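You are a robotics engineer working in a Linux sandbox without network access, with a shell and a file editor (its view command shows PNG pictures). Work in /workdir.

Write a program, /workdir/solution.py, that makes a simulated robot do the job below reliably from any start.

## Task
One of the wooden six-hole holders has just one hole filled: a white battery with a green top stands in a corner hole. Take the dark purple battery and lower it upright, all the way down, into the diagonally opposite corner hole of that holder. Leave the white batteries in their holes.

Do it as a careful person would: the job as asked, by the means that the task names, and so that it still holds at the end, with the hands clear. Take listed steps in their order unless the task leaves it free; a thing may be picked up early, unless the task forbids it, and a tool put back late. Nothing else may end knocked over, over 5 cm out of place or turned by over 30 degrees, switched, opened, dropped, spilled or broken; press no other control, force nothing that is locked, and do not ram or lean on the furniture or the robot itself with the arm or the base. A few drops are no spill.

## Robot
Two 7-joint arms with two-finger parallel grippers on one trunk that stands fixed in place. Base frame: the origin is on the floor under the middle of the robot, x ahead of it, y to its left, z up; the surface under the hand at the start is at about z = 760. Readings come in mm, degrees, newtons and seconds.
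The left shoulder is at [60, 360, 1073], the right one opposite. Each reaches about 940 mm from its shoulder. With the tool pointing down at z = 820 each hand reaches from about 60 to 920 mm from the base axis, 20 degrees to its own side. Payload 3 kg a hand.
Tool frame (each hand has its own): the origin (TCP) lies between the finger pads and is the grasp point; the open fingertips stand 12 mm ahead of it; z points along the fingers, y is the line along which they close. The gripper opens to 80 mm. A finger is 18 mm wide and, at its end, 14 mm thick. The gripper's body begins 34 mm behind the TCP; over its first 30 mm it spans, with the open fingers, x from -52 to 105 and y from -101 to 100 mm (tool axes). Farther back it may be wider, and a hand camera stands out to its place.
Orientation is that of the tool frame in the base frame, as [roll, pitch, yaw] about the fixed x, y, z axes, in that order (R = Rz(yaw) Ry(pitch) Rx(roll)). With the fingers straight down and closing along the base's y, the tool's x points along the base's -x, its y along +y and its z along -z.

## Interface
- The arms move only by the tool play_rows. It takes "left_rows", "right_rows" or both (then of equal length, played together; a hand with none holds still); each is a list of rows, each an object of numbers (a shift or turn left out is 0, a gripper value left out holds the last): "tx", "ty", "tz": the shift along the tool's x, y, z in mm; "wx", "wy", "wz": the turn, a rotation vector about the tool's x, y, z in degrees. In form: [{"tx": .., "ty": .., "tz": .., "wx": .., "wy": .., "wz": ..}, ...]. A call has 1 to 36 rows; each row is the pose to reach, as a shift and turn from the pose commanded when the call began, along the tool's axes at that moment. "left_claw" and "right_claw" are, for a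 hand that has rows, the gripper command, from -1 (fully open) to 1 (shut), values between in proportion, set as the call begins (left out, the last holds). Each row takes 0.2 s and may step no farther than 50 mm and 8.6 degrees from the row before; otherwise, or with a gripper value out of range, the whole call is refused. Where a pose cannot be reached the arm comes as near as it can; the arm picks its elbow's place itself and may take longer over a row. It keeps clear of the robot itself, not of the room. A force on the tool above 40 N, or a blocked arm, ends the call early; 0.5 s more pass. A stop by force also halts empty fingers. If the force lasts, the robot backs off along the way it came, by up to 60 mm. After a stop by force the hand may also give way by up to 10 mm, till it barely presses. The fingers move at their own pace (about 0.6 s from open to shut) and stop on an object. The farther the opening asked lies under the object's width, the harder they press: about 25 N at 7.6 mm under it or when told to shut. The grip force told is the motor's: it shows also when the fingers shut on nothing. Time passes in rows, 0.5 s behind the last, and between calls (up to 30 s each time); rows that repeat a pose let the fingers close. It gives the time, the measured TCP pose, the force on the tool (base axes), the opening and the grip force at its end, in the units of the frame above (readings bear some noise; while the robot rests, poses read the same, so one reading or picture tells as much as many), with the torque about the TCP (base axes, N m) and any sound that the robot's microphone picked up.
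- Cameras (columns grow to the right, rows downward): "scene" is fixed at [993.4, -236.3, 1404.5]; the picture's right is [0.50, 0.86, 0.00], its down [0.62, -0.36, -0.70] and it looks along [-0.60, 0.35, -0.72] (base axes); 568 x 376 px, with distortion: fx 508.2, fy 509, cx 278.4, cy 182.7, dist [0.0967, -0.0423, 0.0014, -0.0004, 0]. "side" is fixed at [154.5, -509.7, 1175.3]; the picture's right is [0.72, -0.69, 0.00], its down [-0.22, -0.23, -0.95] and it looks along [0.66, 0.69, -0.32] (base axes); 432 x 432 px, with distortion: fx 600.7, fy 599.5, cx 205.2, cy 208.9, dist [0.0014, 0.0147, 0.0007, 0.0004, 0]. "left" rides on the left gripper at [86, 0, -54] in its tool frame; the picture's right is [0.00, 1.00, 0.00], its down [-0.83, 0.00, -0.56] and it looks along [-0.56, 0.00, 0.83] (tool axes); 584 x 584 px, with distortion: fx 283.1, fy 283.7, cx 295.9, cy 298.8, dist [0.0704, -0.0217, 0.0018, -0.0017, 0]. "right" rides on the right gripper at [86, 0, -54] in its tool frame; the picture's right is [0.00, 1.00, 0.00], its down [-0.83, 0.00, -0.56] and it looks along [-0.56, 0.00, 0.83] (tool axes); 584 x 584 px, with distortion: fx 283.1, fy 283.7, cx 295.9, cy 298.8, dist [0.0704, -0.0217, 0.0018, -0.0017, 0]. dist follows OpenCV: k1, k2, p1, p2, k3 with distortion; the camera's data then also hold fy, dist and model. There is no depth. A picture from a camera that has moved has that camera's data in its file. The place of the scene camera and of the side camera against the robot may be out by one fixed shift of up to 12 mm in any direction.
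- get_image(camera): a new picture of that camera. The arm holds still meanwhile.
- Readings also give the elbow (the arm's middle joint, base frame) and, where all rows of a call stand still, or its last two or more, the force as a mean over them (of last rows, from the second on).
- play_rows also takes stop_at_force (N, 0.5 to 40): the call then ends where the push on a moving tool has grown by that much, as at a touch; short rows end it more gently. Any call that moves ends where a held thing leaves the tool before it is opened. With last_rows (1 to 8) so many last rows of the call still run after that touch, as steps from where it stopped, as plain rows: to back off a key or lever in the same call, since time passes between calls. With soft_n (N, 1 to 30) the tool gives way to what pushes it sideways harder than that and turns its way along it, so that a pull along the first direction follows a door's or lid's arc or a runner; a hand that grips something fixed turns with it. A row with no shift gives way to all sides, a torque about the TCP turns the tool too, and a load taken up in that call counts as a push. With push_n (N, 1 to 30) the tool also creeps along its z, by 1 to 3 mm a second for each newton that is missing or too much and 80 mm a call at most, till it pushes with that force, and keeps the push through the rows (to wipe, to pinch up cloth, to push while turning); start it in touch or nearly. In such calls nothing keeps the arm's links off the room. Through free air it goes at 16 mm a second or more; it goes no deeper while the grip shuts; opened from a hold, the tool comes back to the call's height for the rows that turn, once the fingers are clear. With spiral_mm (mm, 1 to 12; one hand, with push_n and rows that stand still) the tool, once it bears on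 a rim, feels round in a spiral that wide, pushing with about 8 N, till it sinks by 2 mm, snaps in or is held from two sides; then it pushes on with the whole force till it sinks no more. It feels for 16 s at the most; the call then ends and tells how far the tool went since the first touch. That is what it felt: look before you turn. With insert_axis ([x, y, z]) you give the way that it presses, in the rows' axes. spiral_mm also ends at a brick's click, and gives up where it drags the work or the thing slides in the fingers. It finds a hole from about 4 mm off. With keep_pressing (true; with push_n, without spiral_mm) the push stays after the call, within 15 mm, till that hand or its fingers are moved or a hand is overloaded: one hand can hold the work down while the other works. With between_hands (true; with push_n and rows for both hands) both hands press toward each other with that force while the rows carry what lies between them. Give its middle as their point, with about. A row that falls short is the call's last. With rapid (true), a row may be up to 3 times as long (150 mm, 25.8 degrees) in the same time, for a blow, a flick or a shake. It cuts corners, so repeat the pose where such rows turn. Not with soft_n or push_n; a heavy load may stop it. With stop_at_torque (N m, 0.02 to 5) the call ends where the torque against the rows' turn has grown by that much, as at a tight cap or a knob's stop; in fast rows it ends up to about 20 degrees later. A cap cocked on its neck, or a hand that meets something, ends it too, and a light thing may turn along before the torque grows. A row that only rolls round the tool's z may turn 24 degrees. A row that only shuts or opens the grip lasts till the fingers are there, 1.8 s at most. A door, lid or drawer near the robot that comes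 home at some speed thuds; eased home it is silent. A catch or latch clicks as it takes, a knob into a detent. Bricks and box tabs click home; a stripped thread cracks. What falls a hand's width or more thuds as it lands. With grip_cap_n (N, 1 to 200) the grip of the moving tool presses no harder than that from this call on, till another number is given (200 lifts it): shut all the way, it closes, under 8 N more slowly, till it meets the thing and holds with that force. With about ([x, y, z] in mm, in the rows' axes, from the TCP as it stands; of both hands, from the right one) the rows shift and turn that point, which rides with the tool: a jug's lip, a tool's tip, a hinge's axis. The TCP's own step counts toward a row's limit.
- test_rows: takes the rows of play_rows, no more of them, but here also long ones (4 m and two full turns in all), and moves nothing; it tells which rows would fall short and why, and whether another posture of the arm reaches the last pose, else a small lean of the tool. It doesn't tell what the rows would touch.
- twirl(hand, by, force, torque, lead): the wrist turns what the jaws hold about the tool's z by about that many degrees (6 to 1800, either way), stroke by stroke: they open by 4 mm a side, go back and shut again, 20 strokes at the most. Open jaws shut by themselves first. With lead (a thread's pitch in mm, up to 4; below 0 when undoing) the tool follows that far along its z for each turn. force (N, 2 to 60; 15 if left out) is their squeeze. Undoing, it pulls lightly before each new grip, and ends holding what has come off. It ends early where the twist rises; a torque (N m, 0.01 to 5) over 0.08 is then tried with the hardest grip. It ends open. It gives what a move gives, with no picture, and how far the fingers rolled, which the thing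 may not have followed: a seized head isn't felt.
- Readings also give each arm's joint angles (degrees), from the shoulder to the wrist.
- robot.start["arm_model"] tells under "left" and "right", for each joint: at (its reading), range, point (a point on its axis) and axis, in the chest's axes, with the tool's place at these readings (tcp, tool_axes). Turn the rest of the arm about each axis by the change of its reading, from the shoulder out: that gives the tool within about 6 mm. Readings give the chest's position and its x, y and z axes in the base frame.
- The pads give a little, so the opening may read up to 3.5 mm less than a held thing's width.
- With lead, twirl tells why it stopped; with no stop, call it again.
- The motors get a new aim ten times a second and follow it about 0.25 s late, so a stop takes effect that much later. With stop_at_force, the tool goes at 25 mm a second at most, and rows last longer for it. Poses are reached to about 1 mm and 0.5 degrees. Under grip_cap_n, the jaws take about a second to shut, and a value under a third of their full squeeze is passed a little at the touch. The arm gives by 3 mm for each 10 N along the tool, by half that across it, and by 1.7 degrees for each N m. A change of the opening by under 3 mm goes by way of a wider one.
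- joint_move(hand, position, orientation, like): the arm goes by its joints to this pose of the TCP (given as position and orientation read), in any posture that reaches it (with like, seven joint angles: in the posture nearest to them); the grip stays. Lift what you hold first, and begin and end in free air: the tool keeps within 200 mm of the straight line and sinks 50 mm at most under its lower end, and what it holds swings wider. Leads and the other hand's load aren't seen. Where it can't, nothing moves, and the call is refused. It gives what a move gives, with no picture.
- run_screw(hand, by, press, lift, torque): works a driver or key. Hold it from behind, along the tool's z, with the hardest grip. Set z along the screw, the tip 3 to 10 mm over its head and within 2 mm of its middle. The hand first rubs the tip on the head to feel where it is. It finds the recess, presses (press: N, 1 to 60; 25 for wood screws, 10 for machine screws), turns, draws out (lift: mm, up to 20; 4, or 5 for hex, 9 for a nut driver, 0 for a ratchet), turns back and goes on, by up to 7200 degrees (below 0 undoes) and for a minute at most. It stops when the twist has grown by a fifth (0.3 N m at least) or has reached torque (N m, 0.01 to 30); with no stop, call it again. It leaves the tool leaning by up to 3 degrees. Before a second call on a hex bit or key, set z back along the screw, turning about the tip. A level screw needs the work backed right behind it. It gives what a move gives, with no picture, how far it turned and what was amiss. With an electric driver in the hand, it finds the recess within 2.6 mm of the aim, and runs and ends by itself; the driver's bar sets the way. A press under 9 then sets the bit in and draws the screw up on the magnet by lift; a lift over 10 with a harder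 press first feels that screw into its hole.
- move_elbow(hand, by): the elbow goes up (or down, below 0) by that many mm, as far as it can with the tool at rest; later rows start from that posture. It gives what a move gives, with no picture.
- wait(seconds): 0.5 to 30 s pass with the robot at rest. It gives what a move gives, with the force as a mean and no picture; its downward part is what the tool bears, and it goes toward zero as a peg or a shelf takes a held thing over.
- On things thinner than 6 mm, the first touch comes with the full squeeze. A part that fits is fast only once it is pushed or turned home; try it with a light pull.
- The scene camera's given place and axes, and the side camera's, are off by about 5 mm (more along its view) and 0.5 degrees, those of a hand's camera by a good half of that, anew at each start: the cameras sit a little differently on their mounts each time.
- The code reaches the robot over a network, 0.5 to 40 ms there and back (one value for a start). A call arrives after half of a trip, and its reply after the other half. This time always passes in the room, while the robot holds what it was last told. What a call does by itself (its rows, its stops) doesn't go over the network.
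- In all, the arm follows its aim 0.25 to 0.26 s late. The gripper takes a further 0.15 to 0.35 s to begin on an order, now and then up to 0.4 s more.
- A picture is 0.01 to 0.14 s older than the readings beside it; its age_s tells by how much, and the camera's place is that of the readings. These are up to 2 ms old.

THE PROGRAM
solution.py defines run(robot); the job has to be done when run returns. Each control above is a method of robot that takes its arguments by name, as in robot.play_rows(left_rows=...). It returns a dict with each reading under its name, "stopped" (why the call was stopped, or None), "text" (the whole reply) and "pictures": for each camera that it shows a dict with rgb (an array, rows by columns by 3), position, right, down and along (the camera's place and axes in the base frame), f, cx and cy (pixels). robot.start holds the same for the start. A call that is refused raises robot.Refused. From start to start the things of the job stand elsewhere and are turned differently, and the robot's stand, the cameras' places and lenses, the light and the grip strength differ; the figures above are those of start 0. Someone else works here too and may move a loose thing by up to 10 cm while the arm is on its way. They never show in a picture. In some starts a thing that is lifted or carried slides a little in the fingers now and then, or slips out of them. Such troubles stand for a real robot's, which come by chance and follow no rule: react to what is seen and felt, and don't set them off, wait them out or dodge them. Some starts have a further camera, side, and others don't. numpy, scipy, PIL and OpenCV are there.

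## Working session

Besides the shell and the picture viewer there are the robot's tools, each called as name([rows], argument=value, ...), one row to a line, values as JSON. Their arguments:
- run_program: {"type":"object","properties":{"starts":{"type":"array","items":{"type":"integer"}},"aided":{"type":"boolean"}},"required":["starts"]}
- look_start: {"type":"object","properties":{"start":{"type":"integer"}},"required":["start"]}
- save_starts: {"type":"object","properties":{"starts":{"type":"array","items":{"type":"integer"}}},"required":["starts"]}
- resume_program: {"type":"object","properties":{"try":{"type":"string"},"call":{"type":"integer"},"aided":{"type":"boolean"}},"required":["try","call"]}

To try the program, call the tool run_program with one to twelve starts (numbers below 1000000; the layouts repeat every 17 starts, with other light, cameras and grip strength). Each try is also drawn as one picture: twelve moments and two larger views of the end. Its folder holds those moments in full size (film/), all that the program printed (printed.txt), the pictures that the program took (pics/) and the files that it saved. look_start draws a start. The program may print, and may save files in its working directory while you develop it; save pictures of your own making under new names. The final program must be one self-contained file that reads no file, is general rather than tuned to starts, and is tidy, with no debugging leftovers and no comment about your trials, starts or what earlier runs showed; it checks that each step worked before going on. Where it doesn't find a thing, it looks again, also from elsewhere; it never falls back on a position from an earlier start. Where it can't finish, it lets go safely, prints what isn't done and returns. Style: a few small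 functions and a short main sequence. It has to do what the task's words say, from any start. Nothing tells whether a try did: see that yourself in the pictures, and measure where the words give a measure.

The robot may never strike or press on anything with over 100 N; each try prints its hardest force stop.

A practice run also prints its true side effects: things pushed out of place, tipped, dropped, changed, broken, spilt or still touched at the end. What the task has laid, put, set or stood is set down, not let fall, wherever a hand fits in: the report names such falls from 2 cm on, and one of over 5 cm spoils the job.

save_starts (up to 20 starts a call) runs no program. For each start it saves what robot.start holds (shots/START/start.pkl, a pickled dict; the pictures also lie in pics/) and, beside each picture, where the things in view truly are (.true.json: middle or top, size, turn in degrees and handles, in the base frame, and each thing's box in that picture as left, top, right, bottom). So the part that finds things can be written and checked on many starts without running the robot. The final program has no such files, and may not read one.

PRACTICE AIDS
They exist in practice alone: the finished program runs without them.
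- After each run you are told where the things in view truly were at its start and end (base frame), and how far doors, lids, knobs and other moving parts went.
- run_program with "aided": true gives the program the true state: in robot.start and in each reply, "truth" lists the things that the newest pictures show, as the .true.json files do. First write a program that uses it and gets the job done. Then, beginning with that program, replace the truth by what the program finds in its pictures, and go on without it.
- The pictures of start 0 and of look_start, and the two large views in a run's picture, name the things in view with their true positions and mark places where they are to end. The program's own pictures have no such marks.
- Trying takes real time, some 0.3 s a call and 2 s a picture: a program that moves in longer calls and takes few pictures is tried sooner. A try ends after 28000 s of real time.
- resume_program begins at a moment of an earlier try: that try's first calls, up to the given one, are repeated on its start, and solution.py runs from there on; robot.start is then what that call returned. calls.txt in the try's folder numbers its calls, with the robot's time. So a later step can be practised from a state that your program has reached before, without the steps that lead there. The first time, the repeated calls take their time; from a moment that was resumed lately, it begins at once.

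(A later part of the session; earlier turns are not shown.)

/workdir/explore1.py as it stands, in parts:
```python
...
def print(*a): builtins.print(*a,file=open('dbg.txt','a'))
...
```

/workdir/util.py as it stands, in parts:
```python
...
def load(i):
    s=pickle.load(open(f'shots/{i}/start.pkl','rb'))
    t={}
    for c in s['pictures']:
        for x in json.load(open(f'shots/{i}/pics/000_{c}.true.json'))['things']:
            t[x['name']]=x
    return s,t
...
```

```bash
cd /workdir && python - <<'EOF'
import pickle,glob,numpy as np
np.set_printoptions(suppress=True,precision=1,linewidth=200)
R=pickle.load(open(sorted(glob.glob('runs/*/rec.pkl'))[-1],'rb'))
for tag,p,m,r,j in R: print(tag,p-[712,110,900],m-p,np.array(j))
EOF
```

```text
down1 [0. 0. 0.] [ 0.8  0.1 -0.2] [   1.7   39.7   23.7   90.   -18.5   54.3 -168.7]
down1 [ 0.  0. -1.] [ 1.3  0.8 -0.1] [   1.6   39.8   23.6   89.9  -18.5   54.2 -168.8]
down1 [ 0.  0. -2.] [ 0.6 -0.2 -0.2] [   1.7   39.9   23.6   90.   -18.6   54.1 -168.7]
down1 [ 0.  0. -3.] [ 0.7 -0.1 -0.2] [   1.7   40.    23.6   90.   -18.6   54.  -168.7]
down1 [ 0.  0. -4.] [ 0.7 -0.1  0.9] [   1.7   40.    23.6   90.   -18.6   54.  -168.7]
down1 [ 0.  0. -5.] [ 0.9 -0.3 -0.5] [   1.8   40.2   23.5   90.   -18.7   53.8 -168.6]
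down1 [ 0.  0. -6.] [ 0.6 -0.1 -0.5] [   1.8   40.3   23.5   90.   -18.7   53.7 -168.6]
down1 [ 0.  0. -7.] [ 0.8 -0.4 -0.4] [   1.8   40.3   23.5   90.   -18.8   53.6 -168.6]
down1 [ 0.  0. -8.] [ 0.7 -0.1 -0.5] [   1.8   40.4   23.5   90.1  -18.8   53.5 -168.6]
down1 [ 0.  0. -9.] [ 0.7 -0.1  0.6] [   1.8   40.4   23.5   90.1  -18.8   53.5 -168.6]
down1 [  0.   0. -10.] [ 0.6 -0.2  0.2] [   1.9   40.5   23.4   90.1  -18.8   53.4 -168.5]
down1 [  0.   0. -11.] [ 0.8 -0.3 -1.1] [   1.9   40.7   23.4   90.1  -18.9   53.2 -168.5]
down1 [  0.   0. -12.] [ 0.8 -0.3  0. ] [   1.9   40.7   23.4   90.1  -18.9   53.2 -168.5]
down1 [  0.   0. -13.] [-0.2 -0.6 -0.4] [   1.9   40.8   23.4   90.3  -19.    52.9 -168.4]
up1 [  0.   0. -13.] [-0.2 -0.6 -0.4] [   1.9   40.7   23.4   90.3  -19.    52.9 -168.4]
up1 [  0.   0. -12.] [ 0.1 -0.4 -0.2] [   1.9   40.7   23.4   90.3  -18.9   53.  -168.4]
up1 [  0.   0. -11.] [-0.1 -0.5 -0.3] [   1.9   40.6   23.4   90.3  -18.9   53.1 -168.4]
up1 [  0.   0. -10.] [ 0.1 -0.4 -0.4] [   1.8   40.5   23.5   90.2  -18.9   53.2 -168.5]
up1 [ 0.  0. -9.] [-0.8  0.1 -0.3] [   1.7   40.2   23.5   90.5  -18.8   53.2 -168.5]
up1 [ 0.  0. -8.] [ 0.1 -0.5 -0.2] [   1.8   40.3   23.5   90.2  -18.8   53.4 -168.5]
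up1 [ 0.  0. -7.] [ 0.  -0.8 -0.2] [   1.8   40.2   23.6   90.2  -18.8   53.5 -168.5]
up1 [ 0.  0. -6.] [-0.1 -0.4 -0.1] [   1.7   40.1   23.6   90.2  -18.7   53.6 -168.5]
up1 [ 0.  0. -5.] [-0.7  0.1 -0.4] [   1.6   39.9   23.6   90.5  -18.7   53.6 -168.5]
up1 [ 0.  0. -4.] [-0.8  0.   0. ] [   1.6   39.8   23.7   90.5  -18.7   53.7 -168.6]
up1 [ 0.  0. -3.] [-0.8  0.  -0.2] [   1.6   39.7   23.7   90.5  -18.6   53.8 -168.6]
up1 [ 0.  0. -2.] [-0.4  0.8 -0.1] [   1.5   39.7   23.7   90.4  -18.6   53.9 -168.7]
up1 [ 0.  0. -1.] [-0.6  0.   0. ] [   1.6   39.5   23.8   90.4  -18.6   54.  -168.6]
up1 [0. 0. 0.] [-0.9  0.2  0. ] [   1.5   39.5   23.8   90.4  -18.5   54.1 -168.6]
top [0. 0. 0.] [-0.9  0.1 -0.1] [   1.5   39.5   23.8   90.4  -18.5   54.1 -168.6]
bot [ 0.  0. -6.] [0.1 0.  0. ] [   1.7   40.1   23.6   90.2  -18.8   53.7 -168.5]
top [0. 0. 0.] [ 0.1 -0.1 -0.4] [   1.5   39.6   23.8   90.1  -18.6   54.2 -168.7]
bot [ 0.  0. -6.] [ 0.3 -0.1 -0.1] [   1.7   40.2   23.7   90.2  -18.8   53.7 -168.5]
top [0. 0. 0.] [0.2 0.2 0. ] [   1.5   39.6   23.9   90.1  -18.6   54.2 -168.6]
bot [ 0.  0. -6.] [ 0.4  0.1 -0.2] [   1.6   40.2   23.7   90.1  -18.9   53.7 -168.5]
top [0. 0. 0.] [ 0.4  0.4 -0.5] [   1.5   39.7   23.9   90.1  -18.7   54.2 -168.6]
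bot [ 0.  0. -6.] [-0.4  0.7 -0.1] [   1.5   40.1   23.8   90.4  -18.9   53.6 -168.5]
top [0. 0. 0.] [0.1 0.6 0. ] [   1.4   39.6   24.    90.2  -18.7   54.2 -168.6]
bot [ 0.  0. -6.] [-0.3 -0.1  0.6] [   1.5   40.1   23.8   90.3  -18.9   53.7 -168.5]
x [0. 0. 0.] [ 0.5 -0.7  0.2] [   1.5   39.7   24.    89.9  -18.7   54.4 -168.6]
x [0.3 0.  0. ] [ 0.2 -0.7  0.2] [   1.5   39.7   24.    89.9  -18.7   54.3 -168.6]
x [0.6 0.  0. ] [-0.1 -0.7  0.2] [   1.5   39.7   24.    89.9  -18.7   54.3 -168.6]
x [0.9 0.  0. ] [0.  0.3 0.3] [   1.4   39.8   24.    89.9  -18.7   54.4 -168.6]
x [1.2 0.  0. ] [-0.3  0.2  0.3] [   1.4   39.8   24.    89.9  -18.7   54.4 -168.6]
x [1.5 0.  0. ] [ 0.3 -0.4 -0.1] [   1.5   39.9   24.    89.6  -18.7   54.5 -168.6]
x [1.8 0.  0. ] [ 0.  -0.3  0. ] [   1.5   39.9   24.    89.6  -18.7   54.5 -168.6]
x [2.1 0.  0. ] [-0.3 -0.3  0. ] [   1.5   39.9   24.    89.6  -18.7   54.5 -168.6]
x [2.4 0.  0. ] [0.7 0.2 0.1] [   1.5   40.1   23.9   89.3  -18.8   54.6 -168.7]
x [2.7 0.  0. ] [0.4 0.2 0.1] [   1.5   40.1   23.9   89.3  -18.8   54.6 -168.7]
x [3. 0. 0.] [0.1 0.2 0.1] [   1.5   40.1   23.9   89.3  -18.8   54.6 -168.7]
x [3.3 0.  0. ] [-0.2  0.2  0.1] [   1.5   40.1   23.9   89.3  -18.8   54.6 -168.7]
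same [3.3 0.  0. ] [-0.2  0.2  0.1] [   1.5   40.1   23.9   89.3  -18.8   54.6 -168.7]
same [3.3 0.  0. ] [-0.2  0.2  0.1] [   1.5   40.1   23.9   89.3  -18.8   54.6 -168.7]
same [3.3 0.  0. ] [-0.2  0.2  0.1] [   1.5   40.1   23.9   89.3  -18.8   54.6 -168.7]
same [3.3 0.  0. ] [-0.2  0.2  0.1] [   1.5   40.1   23.9   89.3  -18.8   54.6 -168.7]
```

```bash
cd /workdir && cat core.py
```

```text
"""Lower the purple battery into the corner hole diagonally opposite the green-topped one.

A hand camera circles the holder, which also calibrates that camera. The battery is gripped near
its top, lined up with the hole by sight, lowered under a force limit and checked once released.
Lengths are in mm, in the base frame.
"""
from typing import NamedTuple

import cv2
import numpy as np
from scipy.ndimage import label
from scipy.optimize import least_squares
from scipy.spatial.transform import Rotation as Rot

UP = np.array([0.0, 0.0, 1.0])
TABLE_Z = 760.0

HOLDER_HEIGHT = 30.0
HOLDER_HALF_SIZE = np.array([45.0, 30.0])
HOLE_GRID = np.array([[x, y, 0.0] for y in (-15, 15) for x in (-30, 0, 30)])
HOLE_RADIUS = 7.7
HOLE_DEPTH = 27.0

BATTERY_LENGTH = 50.5
BATTERY_RADIUS = 7.1
SLEEVE_START = 1.0
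SLEEVE_END = 39.5
SEATED_HEIGHT = BATTERY_LENGTH - HOLE_DEPTH

WRIST_REACH = 709.0
WRIST_BEHIND_TCP = 207.0
WRIST_BESIDE_TCP = 88.0
FINGERTIP_AHEAD = 12.0
FINGER_HALF_WIDTH = 9.0
FINGER_THICKNESS = 14.0
FULL_OPENING = 80.0
GRIP_OPENING = 28.0

CLEARANCE = 6.0
LEAST_HOLD = 10.0
ATTEMPTS = 8


class Setback(Exception):
    """A step did not work out, so the scene has to be looked at afresh."""


def unit(vectors):
    return vectors / np.linalg.norm(vectors, axis=-1, keepdims=True)


def ring(count):
    """Level unit vectors spread evenly round a circle."""
    angles = np.arange(count) * 2 * np.pi / count
    return np.stack([np.cos(angles), np.sin(angles), np.zeros(count)], axis=-1)


def square_to(axis, toward):
    """The unit vector at right angles to `axis` that comes nearest to `toward`."""
    return unit(toward - (toward @ axis) * axis + 1e-9)


class Holder(NamedTuple):
    centre: np.ndarray  # of the top face
    yaw: float
    green: int  # index of the hole with the green-topped battery

    @property
    def holes(self):
        return self.centre + Rot.from_euler("z", self.yaw).apply(HOLE_GRID)

    @property
    def goal(self):
        return self.holes[5 - self.green]

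    @property
    def landing(self):
        """The bare wood between the goal and its three neighbours."""
        return (self.goal + self.holes[1]) / 2

    def hides(self, points):
        """Which points lie inside the holder's box."""
        local = Rot.from_euler("z", -self.yaw).apply(points - self.centre)
        return (abs(local[:, :2]) < HOLDER_HALF_SIZE).all(axis=1) & (local[:, 2] < -1.5)


class Battery(NamedTuple):
    foot: np.ndarray
    axis: np.ndarray

    def at(self, heights):
        return self.foot + np.multiply.outer(heights, self.axis)

    @property
    def lean(self):
        return np.degrees(np.arccos(np.clip(self.axis[2], -1, 1)))


# ---------------------------------------------------------------- pictures

def sample(image, pixels):
    """Image values at an array of pixel positions; zero outside the picture."""
    grid = pixels.reshape(-1, pixels.shape[-2], 2).astype(np.float32)
    return cv2.remap(image, grid, None, cv2.INTER_LINEAR).reshape(pixels.shape[:-1] + image.shape[2:])


class View:
    """A picture with its camera. `mount` corrects the camera's place (mm) and turn (degrees)."""

    def __init__(self, picture, mount=(0,) * 6):
        self.picture = picture
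        self.rgb = cv2.GaussianBlur(picture["rgb"].astype(np.float32), (0, 0), 0.7)
        red, green, blue = np.log(self.rgb + 8).transpose(2, 0, 1)
        self.dark = -(red + green) / 2
        self.warm = red - blue
        self.purple = red + blue - 2 * green
        self.green = ((green - red > -0.04) & (self.purple < -0.22)).astype(np.float32)
        self.remount(mount)

    def remount(self, mount):
        axes = np.array([self.picture[name] for name in ("right", "down", "along")], float).T
        self.origin = self.picture["position"] + axes @ mount[:3]
        self.axes = axes @ Rot.from_rotvec(mount[3:], degrees=True).as_matrix()
        return self

    def project(self, points):
        camera = self.picture
        local = (points - self.origin) @ self.axes
        x, y = np.moveaxis(np.clip(local[..., :2] / np.maximum(local[..., 2:], 1), -1.6, 1.6), -1, 0)
        k1, k2, p1, p2, k3 = camera.get("dist", np.zeros(5))
        r2 = x * x + y * y
        gain = 1 + r2 * (k1 + r2 * (k2 + r2 * k3))
        u = x * gain + 2 * p1 * x * y + p2 * (r2 + 2 * x * x)
        v = y * gain + 2 * p2 * x * y + p1 * (r2 + 2 * y * y)
        return np.stack([camera["cx"] + camera["f"] * u, camera["cy"] + camera.get("fy", camera["f"]) * v], axis=-1)

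    def pixels_per_mm(self, point):
        return self.picture["f"] / max((point - self.origin) @ self.axes[:, 2], 40)

    def sleeve_mask(self, wood):
        """Pixels coloured like the purple sleeve, judged against the holder's wood."""
        purple, warm = self.purple - wood[0], self.warm - wood[1]
        mask = (purple > 0.28) & (warm > -0.65) & (warm < 0.1)
        return cv2.morphologyEx(mask.astype(np.uint8), cv2.MORPH_OPEN, np.ones((3, 3)))


def find_edges(view, points, outward, reach, level):
    """Search across an outline for the colour edge at which the map `level` falls.

    Gives the pixels found, the search directions and which of them are valid."""
    pixels = view.project(points)
    normals = unit(view.project(points + 0.1 * outward) - pixels + 1e-9)
    reach = max(reach * view.pixels_per_mm(points[0]), 1.5)
    steps = np.arange(-reach - 2, reach + 2.01, 0.25)
    lines = pixels[:, None] + steps[:, None] * normals[:, None]
    rgb, values = sample(view.rgb, lines), sample(level, lines)
    fall = values[:, :-16] - values[:, 16:]
    contrast = np.linalg.norm(rgb[:, 10:-6] - rgb[:, 6:-10], axis=2)
    best = np.argmax(contrast * (fall > 0.6 * fall.max(axis=1, keepdims=True)), axis=1)[:, None]
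    weight = np.maximum(contrast - 0.7 * np.take_along_axis(contrast, best, 1), 0)
    weight *= abs(np.arange(contrast.shape[1]) - best) <= 6
    offsets = weight @ steps[8:-8] / (weight.sum(axis=1) + 1e-9)
    valid = (fall.max(axis=1) > 0.12) & (rgb.sum(axis=2).min(axis=1) > 0)
    return pixels + offsets[:, None] * normals, normals, valid


def fit_outline(views, outline, spread, level, within=4.0):
    """Find the changes, about `spread` in size, that lay `outline(view, changes)` on nearby edges.

    Gives the changes and the share of the outline that then meets an edge."""
    def misses(changes):
        return np.concatenate([((view.project(outline(view, changes)[0]) - found) * normals).sum(axis=1)[valid]
                               for view, (found, normals, valid) in zip(views, edges)])

    changes = np.zeros(len(spread))
    for reach in np.geomspace(within, 1.0, 4):
        edges = [find_edges(view, *outline(view, changes), reach, getattr(view, level)) for view in views]
        changes = least_squares(lambda c: np.r_[misses(c), c / spread], changes, x_scale=spread,
                                loss=lambda z: robust_loss(z, len(spread)), f_scale=0.45 * reach, max_nfev=20).x
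    return changes, np.sum(abs(misses(changes)) < 1.2) / sum(len(valid) for _, _, valid in edges)


def robust_loss(squares, priors):
    """Cauchy loss with its derivatives; the last `priors` terms stay quadratic."""
    loss = np.array([np.log1p(squares), 1 / (1 + squares), -1 / (1 + squares) ** 2])
    loss[:, -priors:] = squares[-priors:], np.ones(priors), np.zeros(priors)
    return loss


# ---------------------------------------------------------------- the holder

def hole_map(view, grid, step):
    """How much each place of a level grid looks like a dark hole in light wood."""
    pixels = view.project(grid)
    dark, warm = sample(view.dark, pixels), sample(view.warm, pixels)
    disc, patch = (cv2.GaussianBlur(dark, (0, 0), sigma / step) for sigma in (3.0, 1.2))
    index = np.dstack(np.meshgrid(np.arange(grid.shape[1]), np.arange(grid.shape[0])))
    around = np.sort([sample(patch, index + spoke[:2] * 11 / step) for spoke in ring(8)], axis=0)
    seen = cv2.erode((dark < 0).astype(np.uint8), np.ones((9, 9)))
    return (disc - around[-3]) * seen * (cv2.GaussianBlur(warm, (0, 0), 8 / step) > 0.3)


def green_tops(view, holes):
    """For each hole, how surely (0 to 1) a green-topped battery stands in it."""
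    cap = np.concatenate([6 * ring(12) + UP * (SEATED_HEIGHT - below) for below in (1, 6)])
    return np.clip(4 * sample(view.green, view.project(holes[:, None] + cap)).mean(axis=1), 0, 1)


def grids_through(spots):
    """Every placing of the hole grid that has two neighbouring holes on two of the spots."""
    for first, second in np.argwhere(abs(np.linalg.norm(spots[:, None] - spots, axis=2) - 30) < 4):
        dx, dy, _ = spots[second] - spots[first]
        middle, yaw = (spots[first] + spots[second]) / 2, np.arctan2(dy, dx)
        for along, across, turn in (15, 15, 0), (-15, 15, 0), (0, 0, np.pi / 2), (0, 30, np.pi / 2):
            yield Holder(middle + Rot.from_euler("z", yaw).apply([along, across, 0]), yaw + turn, 0)


def detect_holder(view, centre, span, step=1.5):
    """The holder within `span` of `centre` whose only green top is in a corner, or None."""
    xs, ys = (np.arange(middle - half, middle + half, step) for middle, half in zip(centre, span))
    grid = np.stack(np.broadcast_arrays(xs[None], ys[:, None], centre[2]), axis=-1)
    dark = hole_map(view, grid, step)
    peaks = (dark == cv2.dilate(dark, np.ones((9, 9)))) & (dark > 0.2)
    spots = grid[peaks][np.argsort(-dark[peaks])[:80]]
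    empty = np.clip(cv2.dilate(dark, np.ones((3, 3))) / 0.45, 0, 1)
    rated = []
    for holder in grids_through(spots):
        green = green_tops(view, holder.holes)
        score = np.maximum(sample(empty, (holder.holes - grid[0, 0])[:, :2] / step), green).sum()
        if score > 4.5:
            rated.append((score, holder, green))
    rated.sort(key=lambda entry: -entry[0])
    for rank, (_, holder, green) in enumerate(rated):
        outranked = any(np.linalg.norm(holder.centre - other.centre) < 60 for _, other, _ in rated[:rank])
        corner = int(np.argmax(green))
        if not outranked and (green > 0.6).sum() == 1 and corner not in (1, 4):
            return Holder(holder.centre, holder.yaw + np.pi * (corner > 2), min(corner, 5 - corner))
    return None


def refine_holder(view, holder, height_spread=1e-3):
    """The holder fitted to its hole rims in one view, or None if they are not there."""
    spokes = np.tile(ring(24), (6, 1))

    def changed(changes):
        return Holder(holder.centre + changes[:3], holder.yaw + changes[3], holder.green)

    def rims(_, changes):
        return np.repeat(changed(changes).holes, 24, axis=0) + (HOLE_RADIUS + changes[4]) * spokes, spokes

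    changes, share = fit_outline([view], rims, np.array([10, 10, height_spread, 0.2, 0.3]), "dark")
    return changed(changes) if share > 0.36 else None


def track_holder(view, holder):
    """The holder where it is now, for it is loose and may have been moved; None if out of sight."""
    fitted = refine_holder(view, holder)
    if fitted and np.linalg.norm(fitted.centre - holder.centre) < 3:
        return fitted
    found = detect_holder(view, holder.centre, (150, 150))
    return found and refine_holder(view, found) or fitted


def calibrate(views, sightings, mount):
    """The holder and the camera mount that explain all sightings, and the worst miss in pixels."""
    seen = [view.project(sighting.holes) for view, sighting in zip(views, sightings)]

    def misses(p):
        holes = Holder(p[:3], p[3], 0).holes
        return np.ravel([view.remount(p[4:]).project(holes) - pixels for view, pixels in zip(views, seen)])

    last = sightings[-1]
    p = least_squares(lambda p: np.r_[misses(p), p[4:7] / 10, p[7:] / 0.8], np.r_[last.centre, last.yaw, mount]).x
    return Holder(p[:3], p[3], last.green), p[4:], abs(misses(p)).max()


def wood_colour(views, holder):
    """The purpleness and warmth of the holder's top, as a reference for the colour cast."""
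    holes = holder.holes
    between = (holes[[0, 1, 3, 4, 0, 1, 2]] + holes[[1, 2, 4, 5, 3, 4, 5]]) / 2
    return [np.median([sample(getattr(view, level), view.project(between)) for view in views])
            for level in ("purple", "warm")]


# ---------------------------------------------------------------- the battery

def draw_sleeve(view, battery, holder):
    """The pixels that the battery's purple sleeve would cover."""
    drawn = np.zeros(view.dark.shape, np.uint8)
    heights = np.linspace(SLEEVE_START, SLEEVE_END, 39)
    heights = heights[~holder.hides(battery.at(heights))]
    if len(heights) == 0:
        return drawn
    sight = view.origin - battery.foot
    front = square_to(battery.axis, sight)
    rim = BATTERY_RADIUS * ring(16) @ [front, np.cross(battery.axis, front), battery.axis]
    near_end = (SLEEVE_END, BATTERY_LENGTH) if sight @ battery.axis > 0 else (0, SLEEVE_START)
    for ends, value in (heights[[0, -1]], 1), (np.array(near_end), 0):
        corners = view.project(battery.at(ends)[:, None] + rim).reshape(-1, 2)
        cv2.fillConvexPoly(drawn, cv2.convexHull(np.int32(corners * 16)), value, shift=4)
    return drawn


def best_battery(views, wood, holder, candidates):
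    """The candidate whose sleeve best covers the purple in the views, and that overlap (0 to 1)."""
    middle = np.mean([battery.at(SLEEVE_END / 2) for battery in candidates], axis=0)
    both, either = np.zeros(len(candidates)), np.ones(len(candidates))
    for view in views:
        near = np.zeros(view.dark.shape, np.uint8)
        cv2.circle(near, np.int32(view.project(middle)).tolist(), int(35 * view.pixels_per_mm(middle)), 1, -1)
        mask = view.sleeve_mask(wood) & near
        for index, battery in enumerate(candidates):
            drawn = draw_sleeve(view, battery, holder)
            both[index] += cv2.countNonZero(drawn & mask)
            either[index] += cv2.countNonZero(drawn | mask)
    return candidates[int(np.argmax(both / either))], np.max(both / either)


def refine_battery(views, battery, holder, spread, within):
    """The battery fitted to its sleeve's edges. `spread`: sideways mm, lengthways mm, degrees."""
    first = square_to(battery.axis, views[-1].origin - battery.foot)
    basis = np.array([first, np.cross(battery.axis, first), battery.axis])
    turns = np.linspace(-1.2, 1.2, 13)
    angles = np.r_[turns, turns, np.full(12, np.pi / 2), np.full(12, -np.pi / 2)]
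    heights = np.r_[np.repeat([SLEEVE_START, SLEEVE_END], 13), np.tile(np.linspace(3, SLEEVE_END - 2, 12), 2)]
    ends = np.r_[np.full(13, -1), np.ones(13), np.zeros(24)]
    shown = ~holder.hides(battery.at(heights))

    def changed(changes):
        axis = unit(battery.axis + np.radians(changes[3:]) @ basis[:2])
        return Battery(battery.at(SLEEVE_END) + changes[:3] @ basis - SLEEVE_END * axis, axis)

    def sleeve(view, changes):
        guess = changed(changes)
        sight = view.origin - guess.foot
        front = square_to(guess.axis, sight)
        seen = angles * np.arccos(min(BATTERY_RADIUS / (sight @ front), 0.9)) / (np.pi / 2)
< truncated lines 339-405 >
...on")), Rot.from_euler("xyz", self.reading("orientation"), degrees=True)

    def look(self):
        return View(self.robot.get_image(camera=self.side)["pictures"][self.side], self.mount)

    def play(self, rows, **options):
        self.reply = self.robot.play_rows(**{f"{self.side}_rows": rows}, **options)
        return self.reply["stopped"]

    def move(self, position, angles=None, step=30.0, **options):
        """Go in a straight line, `step` mm a row. True if nothing stopped the move."""
        angles = self.angles if angles is None else np.array(angles, float)
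        slack = (orientation(self.angles).inv() * self.rotation).as_rotvec(degrees=True)
        turn = abs(angles - self.angles).sum() + np.linalg.norm(slack)
        count = int(max(np.linalg.norm(position - self.position) / step, turn / 7)) + 1
        path = [(self.position + t * (position - self.position), self.angles + t * (angles - self.angles), (1 - t) * slack)
                for t in np.r_[1:count + 1, count] / count]
        for first in range(0, len(path), 36):
            if not self.follow(path[first:first + 36], options):
                return False
        return True

    def follow(self, path, options):
        poses = [(position, orientation(angles) * Rot.from_rotvec(slack, degrees=True)) for position, angles, slack in path]
        back = self.rotation.inv()
        rows = [np.r_[back.apply(position - self.position), (back * rotation).as_rotvec(degrees=True)]
                for position, rotation in poses]
        stopped = self.play([dict(zip(("tx", "ty", "tz", "wx", "wy", "wz"), row.tolist())) for row in rows], **options)
        position, rotation = self.measured()
        gaps = [np.linalg.norm(position - p) + np.degrees((rotation.inv() * r).magnitude()) for p, r in poses]
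        if not stopped and gaps[-1] < 8:
            (self.position, self.rotation), self.angles = poses[-1], path[-1][1]
            return True
        self.position, self.rotation, self.angles = position, rotation, path[int(np.argmin(gaps))][1]
        return False

    def shift(self, offset, **options):
        return self.move(self.position + offset, **options)

    def open_to(self, width):
        self.play([{"tz": 0.0}] * 6, **{f"{self.side}_claw": 1 - 2 * width / FULL_OPENING})

    def grips(self):
        return abs(self.reading("grip_width") - 2 * BATTERY_RADIUS) < 4.5

    def heading_to(self, point):
        return np.degrees(np.arctan2(point[1] - self.shoulder[1], point[0] - self.shoulder[0]))

    def can_reach(self, position, angles):
        fingers = orientation(angles).apply(UP)
        span = position - WRIST_BEHIND_TCP * fingers - self.shoulder
        return np.linalg.norm(span - WRIST_BESIDE_TCP * square_to(fingers, span)) < WRIST_REACH

    def hover(self, position, angles):
        """Go as near to a pose in free air as the arm's reach allows."""
        inward = square_to(UP, self.shoulder - position)
        places = [position + back * inward for back in range(0, 500, 5)]
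        if not self.move(next((p for p in places if self.can_reach(p, angles)), places[-1]), angles):
            raise Setback("the arm did not get to its viewpoint")

    def park(self):
        if self.position[2] < TABLE_Z + 140:
            self.shift(UP * (TABLE_Z + 140 - self.position[2]), step=15)
        self.move(np.array([self.shoulder[0] + 420, self.shoulder[1], TABLE_Z + 290]), (0, 0, 0))

    def take_hold(self, battery):
        position, rotation = self.measured()
        self.held = Battery(rotation.inv().apply(battery.foot - position), rotation.inv().apply(battery.axis))

    def carried(self):
        """Where the held battery is now, unless it has moved in the fingers."""
        position, rotation = self.measured()
        return Battery(position + rotation.apply(self.held.foot), rotation.apply(self.held.axis))


# ---------------------------------------------------------------- looking

def spot_holder(pictures):
    """The holder's rough place in any of the pictures, or None."""
    for rise in 0, 40, -40:
        for name in sorted(pictures):
            holder = detect_holder(View(pictures[name]), (650, 0, TABLE_Z + HOLDER_HEIGHT + rise), (450, 750))
            if holder:
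                return holder
    return None


def search_holder(robot, arms):
    """Look for the holder with the fixed cameras, then with each hand from several places."""
    for arm in arms:
        arm.park()
    holder = spot_holder({name: robot.get_image(camera=name)["pictures"][name]
                          for name in robot.start["pictures"] if name not in ("left", "right")})
    for arm in arms:
        for ahead, aside in (560, 0.4), (680, 0.3), (640, 1.0), (380, 0.5):
            if holder:
                return holder
            arm.hover(np.array([ahead, aside * arm.shoulder[1], TABLE_Z + 240]), (0, 0, 0))
            holder = spot_holder({arm.side: arm.look().picture})
        arm.park()
    if not holder:
        raise Setback("the holder with one green-topped battery is not in sight")
    return holder


def circle_holder(arm, holder, distance):
    """Views of the holder from four sides, each with the holder as seen in it (or None)."""
    stations = [(0, 0), (25, 60), (25, 120), (10, 180)]
    for tilt, roll in stations[::-1] if abs(arm.angles[2]) > 90 else stations:
        angles = (arm.heading_to(holder.centre), tilt, roll * arm.roll_way)
        camera_side, _, fingers = orientation(angles).as_matrix().T
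        arm.hover(holder.centre + distance * (0.4 * square_to(UP, camera_side) + fingers / fingers[2]), angles)
        view = arm.look()
        sighting = detect_holder(view, holder.centre, (170, 170))
        sighting = sighting and refine_holder(view, sighting, height_spread=10)
        holder = sighting or holder
        yield view, sighting


def survey(arm, holder):
    """Calibrate the hand camera on the holder. Gives the holder, its wood's colour and the battery."""
    for distance in 100, 130, 190:
        views, sightings = zip(*circle_holder(arm, holder, distance))
        seen = [(view, sighting) for view, sighting in zip(views, sightings) if sighting]
        if not seen:
            break
        holder = seen[-1][1]
        if len(seen) < 3:
            continue
        fitted, mount, miss = calibrate(*zip(*seen), arm.mount)
        if miss > 1.2:
            continue
        holder, arm.mount = fitted, mount
        views = [view.remount(mount) for view in views]
        wood = wood_colour(views, holder)
        battery = locate_battery(views, wood, holder)
        if battery:
            return holder, wood, battery
    raise Setback("the holder and the purple battery were not both seen clearly")


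def slipped_poses(arm):
    """Where the held battery would be after sliding down or swinging between the pads."""
    battery, closing = arm.carried(), arm.rotation.apply([0, 1, 0])
    for swing in 0, -5, 5, -10, 10, -20, 20:
        turn = Rot.from_rotvec(swing * closing, degrees=True)
        foot, axis = arm.position + turn.apply(battery.foot - arm.position), turn.apply(battery.axis)
        yield from (Battery(foot - slide * axis, axis) for slide in range(-4, 20, 2))


def watch_held(arm, holder, wood):
    """Look at how the battery sits in the fingers, and give the holder's present place."""
    if not arm.grips():
        raise Setback("the battery slipped out")
    view, battery = arm.look(), arm.carried()
    seen = track_holder(view, holder)
    if not seen and np.linalg.norm(battery.foot - holder.goal) < 40:
        raise Setback("the holder is no longer under the battery")
    holder = seen or holder
    slipped, overlap = best_battery([view], wood, holder, list(slipped_poses(arm)))
    if overlap > best_battery([view], wood, holder, [battery])[1] + 0.08:
        battery = slipped
    arm.take_hold(refine_battery([view], battery, holder, (0.6, 4, 1.5), within=2.0))
    return holder


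# ---------------------------------------------------------------- handling

def fingertip_drop(tilt):
    """How far the lowest corner of a fingertip lies below the TCP."""
    return FINGERTIP_AHEAD * np.cos(np.radians(tilt)) + FINGER_HALF_WIDTH * abs(np.sin(np.radians(tilt)))


def fingers_fit(grip, angles, holder):
    """Whether the open fingers keep clear of the holder and of the green-topped battery."""
    across = GRIP_OPENING / 2 + np.linspace(-1, FINGER_THICKNESS + 2, 4)
    corners = [[x * FINGER_HALF_WIDTH, side * y, z * FINGERTIP_AHEAD]
               for x in (-1, 0, 1) for side in (-1, 1) for y in across for z in (0, 1)]
    points = grip + orientation(angles).apply(corners) - 3 * UP
    dx, dy, dz = (points - holder.holes[holder.green]).T
    return not np.any(holder.hides(points) | (np.hypot(dx, dy) < BATTERY_RADIUS + 3) & (dz < SEATED_HEIGHT))


def plan_grip(arm, holder, battery):
    """The least tilted grip near the battery's top that reaches both it and the goal."""
    for swivel in range(0, 120, 20):
        for tilt in range(0, 50, 2):
            angles = (arm.heading_to(battery.foot) + swivel * arm.roll_way, tilt, 180 * arm.roll_way)
            height = HOLE_DEPTH + fingertip_drop(tilt) + 3
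            grip = battery.at(height)
            if arm.can_reach(grip, angles) and arm.can_reach(holder.goal + UP * (height - HOLE_DEPTH), angles):
                if fingers_fit(grip, angles, holder):
                    return grip, angles
                break
    raise Setback("there is no way to grip the battery and reach the goal")


def pick(arm, holder, wood, battery):
    """Grip the standing battery, making sure on the way in that it is still there."""
    if battery.lean > 15:
        raise Setback("the battery is not standing upright")
    grip, angles = plan_grip(arm, holder, battery)
    arm.open_to(GRIP_OPENING)
    arm.hover(np.r_[grip[:2], arm.position[2]], angles)
    arm.move(grip + UP * 30, step=15)
    if not top_in_place(arm.look(), wood, battery):
        raise Setback("the battery is no longer where it was")
    if not arm.move(grip, step=5, stop_at_force=4):
        raise Setback("the fingers met something on the way down")
    if not top_in_place(arm.look(), wood, battery):
        raise Setback("the battery is not between the fingers")
    arm.open_to(0)
    if not arm.grips():
        raise Setback("the fingers did not close on the battery")
    arm.take_hold(battery)
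    arm.held.foot[1] = 0


def carry_height(battery, holder):
    """How high above the holder the battery's foot has to travel to the goal."""
    way = np.linspace(battery.foot, holder.goal, 30) - holder.holes[holder.green]
    passes_green = np.hypot(way[:, 0], way[:, 1]).min() < 2 * BATTERY_RADIUS + 6
    return CLEARANCE + SEATED_HEIGHT * passes_green


def line_up(arm, holder, wood):
    """Bring the battery upright just over the goal, looking after every move."""
    nudges = 0
    for _ in range(16):
        battery, angles = arm.carried(), arm.angles.copy()
        offset = holder.goal + UP * carry_height(battery, holder) - battery.foot
        gap, rise = np.hypot(*offset[:2]), offset[2]
        swing = np.degrees(np.arcsin(battery.axis @ square_to(UP, arm.rotation.apply([1, 0, 0]))))
        if gap < 2 and battery.foot[2] < holder.goal[2] - 3:
            return holder
        if rise > 3:
            offset = UP * rise
        elif abs(swing) > 3:
            angles[1] += swing
            offset = (arm.rotation.as_matrix() - orientation(angles).as_matrix()) @ arm.held.foot
        elif gap > 4:
            offset[2] = max(rise, 0)
        elif rise < -3 or (gap > 0.5 and nudges < 4):
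            nudges += 1
        else:
            return holder
        if BATTERY_LENGTH + arm.held.foot @ arm.held.axis + fingertip_drop(arm.angles[1]) < LEAST_HOLD:
            raise Setback("the battery has slid down to the fingertips")
        arm.move(arm.position + offset, angles, step=4, stop_at_force=5)
        holder = watch_held(arm, holder, wood)
    raise Setback("the battery could not be lined up with the hole")


def sink(arm, level, force):
    """Lower the held battery until it touches or its foot is at `level`. Gives the foot's height."""
    arm.shift(UP * (level - arm.carried().foot[2]), step=1.25, stop_at_force=force)
    return arm.carried().foot[2]


def lower(arm, holder, wood):
    """Lower the battery to the bottom of the goal; from the rim, back off and aim again."""
    for touches in range(10):
        holder = line_up(arm, holder, wood)
        if touches > 2:
            arm.shift(0.2 * touches * ring(5)[2 * touches % 5])
        rim, bottom = holder.goal[2], holder.goal[2] - HOLE_DEPTH
        reached = sink(arm, bottom - 3, force=4)
        if reached < rim - 5:
            if reached > bottom + 2:
                sink(arm, bottom - 2, force=10)
            arm.held = None
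            return
        holder = watch_held(arm, holder, wood)
    raise Setback("the battery would not enter the hole")


def set_down(arm, holder):
    """Stand the held battery on the holder's bare wood, or straight below if it is elsewhere."""
    holder, foot = track_holder(arm.look(), holder), arm.carried().foot
    if holder and np.linalg.norm(foot - holder.centre) < 65 and foot[2] > holder.centre[2] - 3:
        arm.shift(UP * max(holder.centre[2] + CLEARANCE / 2 - foot[2], 0), step=4)
        arm.shift((holder.landing - foot) * [1, 1, 0], step=4, stop_at_force=5)
    sink(arm, TABLE_Z - 5, force=4)


def let_go(arm, holder):
    """Set down whatever is still held, open the fingers and rise clear."""
    if arm.held and arm.grips():
        set_down(arm, holder)
    arm.held = None
    if arm.reading("grip_width") < GRIP_OPENING:
        arm.open_to(GRIP_OPENING)
    arm.shift(UP * max(TABLE_Z + 130 - arm.position[2], 0), step=10)
    arm.open_to(FULL_OPENING)


def is_seated(battery, holder):
    offset = battery.foot - (holder.goal - UP * HOLE_DEPTH)
    return np.hypot(*offset[:2]) < 4 and offset[2] < 3 and battery.lean < 6


def run(robot):
    arms = [Arm(robot, side) for side in ("left", "right")]
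    holder, arm = spot_holder(robot.start["pictures"]), arms[0]
    for attempts_left in reversed(range(ATTEMPTS + 1)):
        try:
            rough, holder = holder or search_holder(robot, arms), None
            arm, idle = sorted(arms, key=lambda each: np.linalg.norm(rough.goal - each.shoulder))
            idle.park()
            holder, wood, battery = survey(arm, rough)
            if is_seated(battery, holder):
                print("Done: the purple battery is seated in the corner opposite the green-topped one.")
                break
            if attempts_left:
                pick(arm, holder, wood, battery)
                lower(arm, holder, wood)
        except (Setback, robot.Refused) as setback:
            print(f"Setback: {setback}.")
        let_go(arm, holder)
    else:
        print("Not done: the purple battery is not seated in its hole.")
    arm.park()
```

```bash
cd /workdir && sed -n 335,410p core.py; cat dbg.py; cat brief.py; ls
```

```text
        sight = view.origin - guess.foot
        front = square_to(guess.axis, sight)
        seen = angles * np.arccos(min(BATTERY_RADIUS / (sight @ front), 0.9)) / (np.pi / 2)
        spokes = np.outer(np.cos(seen), front) + np.outer(np.sin(seen), np.cross(guess.axis, front))
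        across = np.sign(sight @ guess.axis) * -ends + (ends == 0)
        return (guess.at(heights) + BATTERY_RADIUS * spokes)[shown], (spokes * across[:, None])[shown]

    changes, _ = fit_outline(views, sleeve, np.array(spread, float)[[0, 0, 1, 2, 2]], "purple", within)
    return changed(changes)


def sleeve_middle(views, wood, holder, step=3.0):
    """The middle of the place round the holder that looks purple from the most sides, or None."""
    flat, heights = np.arange(-190, 190, step), np.arange(3 - HOLDER_HEIGHT, SLEEVE_END, step)
    grid = holder.centre + np.stack(np.meshgrid(flat, flat, heights, indexing="ij"), axis=-1)
    votes = sum(sample(view.sleeve_mask(wood), view.project(grid)) for view in views)
    for needed in range(len(views), 1, -1):
        labels, _ = label(votes >= needed)
        sizes = np.bincount(labels.ravel())[1:]
        if sizes.size and sizes.max() >= 12:
            return grid[labels == 1 + np.argmax(sizes)].mean(axis=0)
    return None


def locate_battery(views, wood, holder):
    """The purple battery, standing, lying or in a hole, from views from several sides, or None."""
    middle = sleeve_middle(views, wood, holder)
    if middle is None:
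        return None
    axes = [UP] + [unit(spoke + UP * rise) for rise in (0, 0.5, 1.7) for spoke in ring(24)]
    candidates = [Battery(middle - axis * SLEEVE_END / 2, axis) for axis in axes]
    candidates += [Battery(np.r_[middle[:2], holder.centre[2] - below], UP) for below in (0, HOLE_DEPTH, HOLDER_HEIGHT)]
    battery, overlap = best_battery(views, wood, holder, candidates)
    if overlap < 0.1:
        return None
    battery = refine_battery(views, battery, holder, (5, 5, 1 if battery.lean < 1 else 10), within=4.0)
    return battery if best_battery(views, wood, holder, [battery])[1] > 0.3 else None


def top_in_place(view, wood, battery):
    """Whether the battery's metal top shows where it is expected."""
    disc = battery.at(BATTERY_LENGTH) + np.concatenate([1.5 * ring(6), 4 * ring(12)])
    return np.median(sample(view.warm, view.project(disc))) < wood[1] - 0.2


# ---------------------------------------------------------------- the arm

def orientation(angles):
    """The tool turned to (heading, tilt outward from straight down, roll about the fingers)."""
    return Rot.from_euler("ZYZ", [angles[0], 180 - angles[1], angles[2]], degrees=True)


class Arm:
    """One arm with its gripper and camera; it keeps track of the pose last commanded."""

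    def __init__(self, robot, side):
        model = robot.start["arm_model"][side]
        self.robot, self.side, self.reply = robot, side, robot.start
        self.shoulder = np.add(model["point"][0], robot.start["chest position"])
        self.roll_way = -np.sign(np.dot(model["axis"][6], model["tool_axes"][2]))
        self.position, self.rotation = self.measured()
        self.angles = np.zeros(3)
        self.mount = np.zeros(6)
        self.held = None  # the battery in tool axes

    def reading(self, name):
        return self.reply[f"{self.side}_{name}"]

    def measured(self):
        return np.array(self.reading("position")), Rot.from_euler("xyz", self.reading("orientation"), degrees=True)

    def look(self):
        return View(self.robot.get_image(camera=self.side)["pictures"][self.side], self.mount)

    def play(self, rows, **options):
        self.reply = self.robot.play_rows(**{f"{self.side}_rows": rows}, **options)


# ======== debug wrapper
import pickle as _pk
np.set_printoptions(suppress=True, precision=2, linewidth=200)
_log=[]; _T={}
def _p(*a): print(*a,file=open('dbg.txt','a'))
def _f(x):
    if isinstance(x,Holder): return f"H(goal{x.goal} yaw{np.degrees(x.yaw):.1f})"
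    if isinstance(x,Battery): return f"B({x.foot} ax{x.axis} lean{x.lean:.1f})"
    if isinstance(x,(tuple,list)): return '('+' '.join(map(_f,x))+')'
    if isinstance(x,(float,np.floating)): return f'{x:.2f}'
    return str(x)
def _wrap(name):
    f=globals()[name]
    def g(*a,**k):
        try: r=f(*a,**k)
        except Setback as e:
            _p(name,'SETBACK',e); raise
        _p(name,_f(r)); return r
    globals()[name]=g
for _n in ('spot_holder','calibrate','survey','plan_grip','top_in_place','best_battery','lower','locate_battery'): _wrap(_n)
_wh=watch_held
def watch_held(arm,holder,wood):
    try: h=_wh(arm,holder,wood)
    except Setback as e:
        _p('watch_held SETBACK',e); raise
    _p('watch_held',_f((h,arm.carried()))); return h
class _R:
    def __init__(s,r): s.r=r; s.start=r.start; s.Refused=r.Refused; s.last=r.start
    def play_rows(s,**k):
        side='left' if 'left_rows' in k else 'right'
        r=s.last=s.r.play_rows(**k); g=lambda n:r[side+'_'+n]
        _p('  mv',side[0],r['t'],g('position'),g('orientation'),'F',g('force'),'w',g('grip_width'),g('gripper_force'),k.get('stop_at_force',''),(r['stopped'] or '')[:75])
        return r
    def get_image(s,camera):
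        r=s.r.get_image(camera=camera)
        t={x['name']:x for x in r.get('truth',[])}
        _log.append((camera,r['pictures'][camera],t,{k:v for k,v in s.last.items() if k not in('pictures','arm_model')}))
        b=t.get('alkaline battery'); h=t.get('wooden battery holder front right hole')
        _p('  pic',len(_log)-1,camera,*(['TRUE',b['centre'],b['tilt']] if b else []),*([h['top']] if h else []))
        return r
_run=run
def run(robot):
    try: _run(_R(robot))
    finally: _pk.dump(_log,open('log.pkl','wb'))
import sys,re,glob,pickle,numpy as np
for d in sorted(sum([glob.glob(f'runs/{a}*') for a in sys.argv[1:]],[])):
    L=open(d+'/dbg.txt').read().splitlines()
    zs=[re.search(r'goal\[(.*?)\]',l)[1].split()[2] for l in L if l.startswith('survey (')]
    miss=[l.split()[-1][:-1] for l in L if l.startswith('calibrate')]
    iou=[L[i-1].split()[-1][:-1] for i,l in enumerate(L) if l.startswith('locate_battery')]
    slides=[];touch=0;last='';n=0
    for l in L:
        if l.startswith('  mv'): last=l
        if l.startswith('watch_held (H'):
            b=np.array(re.search(r'B\(\[(.*?)\]',l)[1].split(),float); t=np.array(re.search(r'\[(.*?)\]',last)[1].split(','),float)
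            slides.append(t[2]-b[2]); touch+='stopped' in last
    print(d[5:],'z',*zs,'| miss',*miss,'| iou',*iou,'| looks',len(slides),'touch',touch,'| hold %.1f..%.1f'%(min(slides),max(slides)) if slides else '',*[l[l.find('SETBACK'):] for l in L if 'SETBACK' in l])
brief.py
core.py
core_v1.py
core_v2.py
dbg.py
exp.py
explore1.py
kin.py
per.py
pics
runs
scen.py
shots
solution.py
start0
summ.py
t1.out
t1.py
t2.py
t3.py
t4.py
t5.py
t6.py
t7.py
t8.py
t9.py
util.py
v
```

```bash
cd /workdir && cp core.py core_v3.py && cat core.py dbg.py > solution.py && python -c "import solution"
```

```text
(no output)
```

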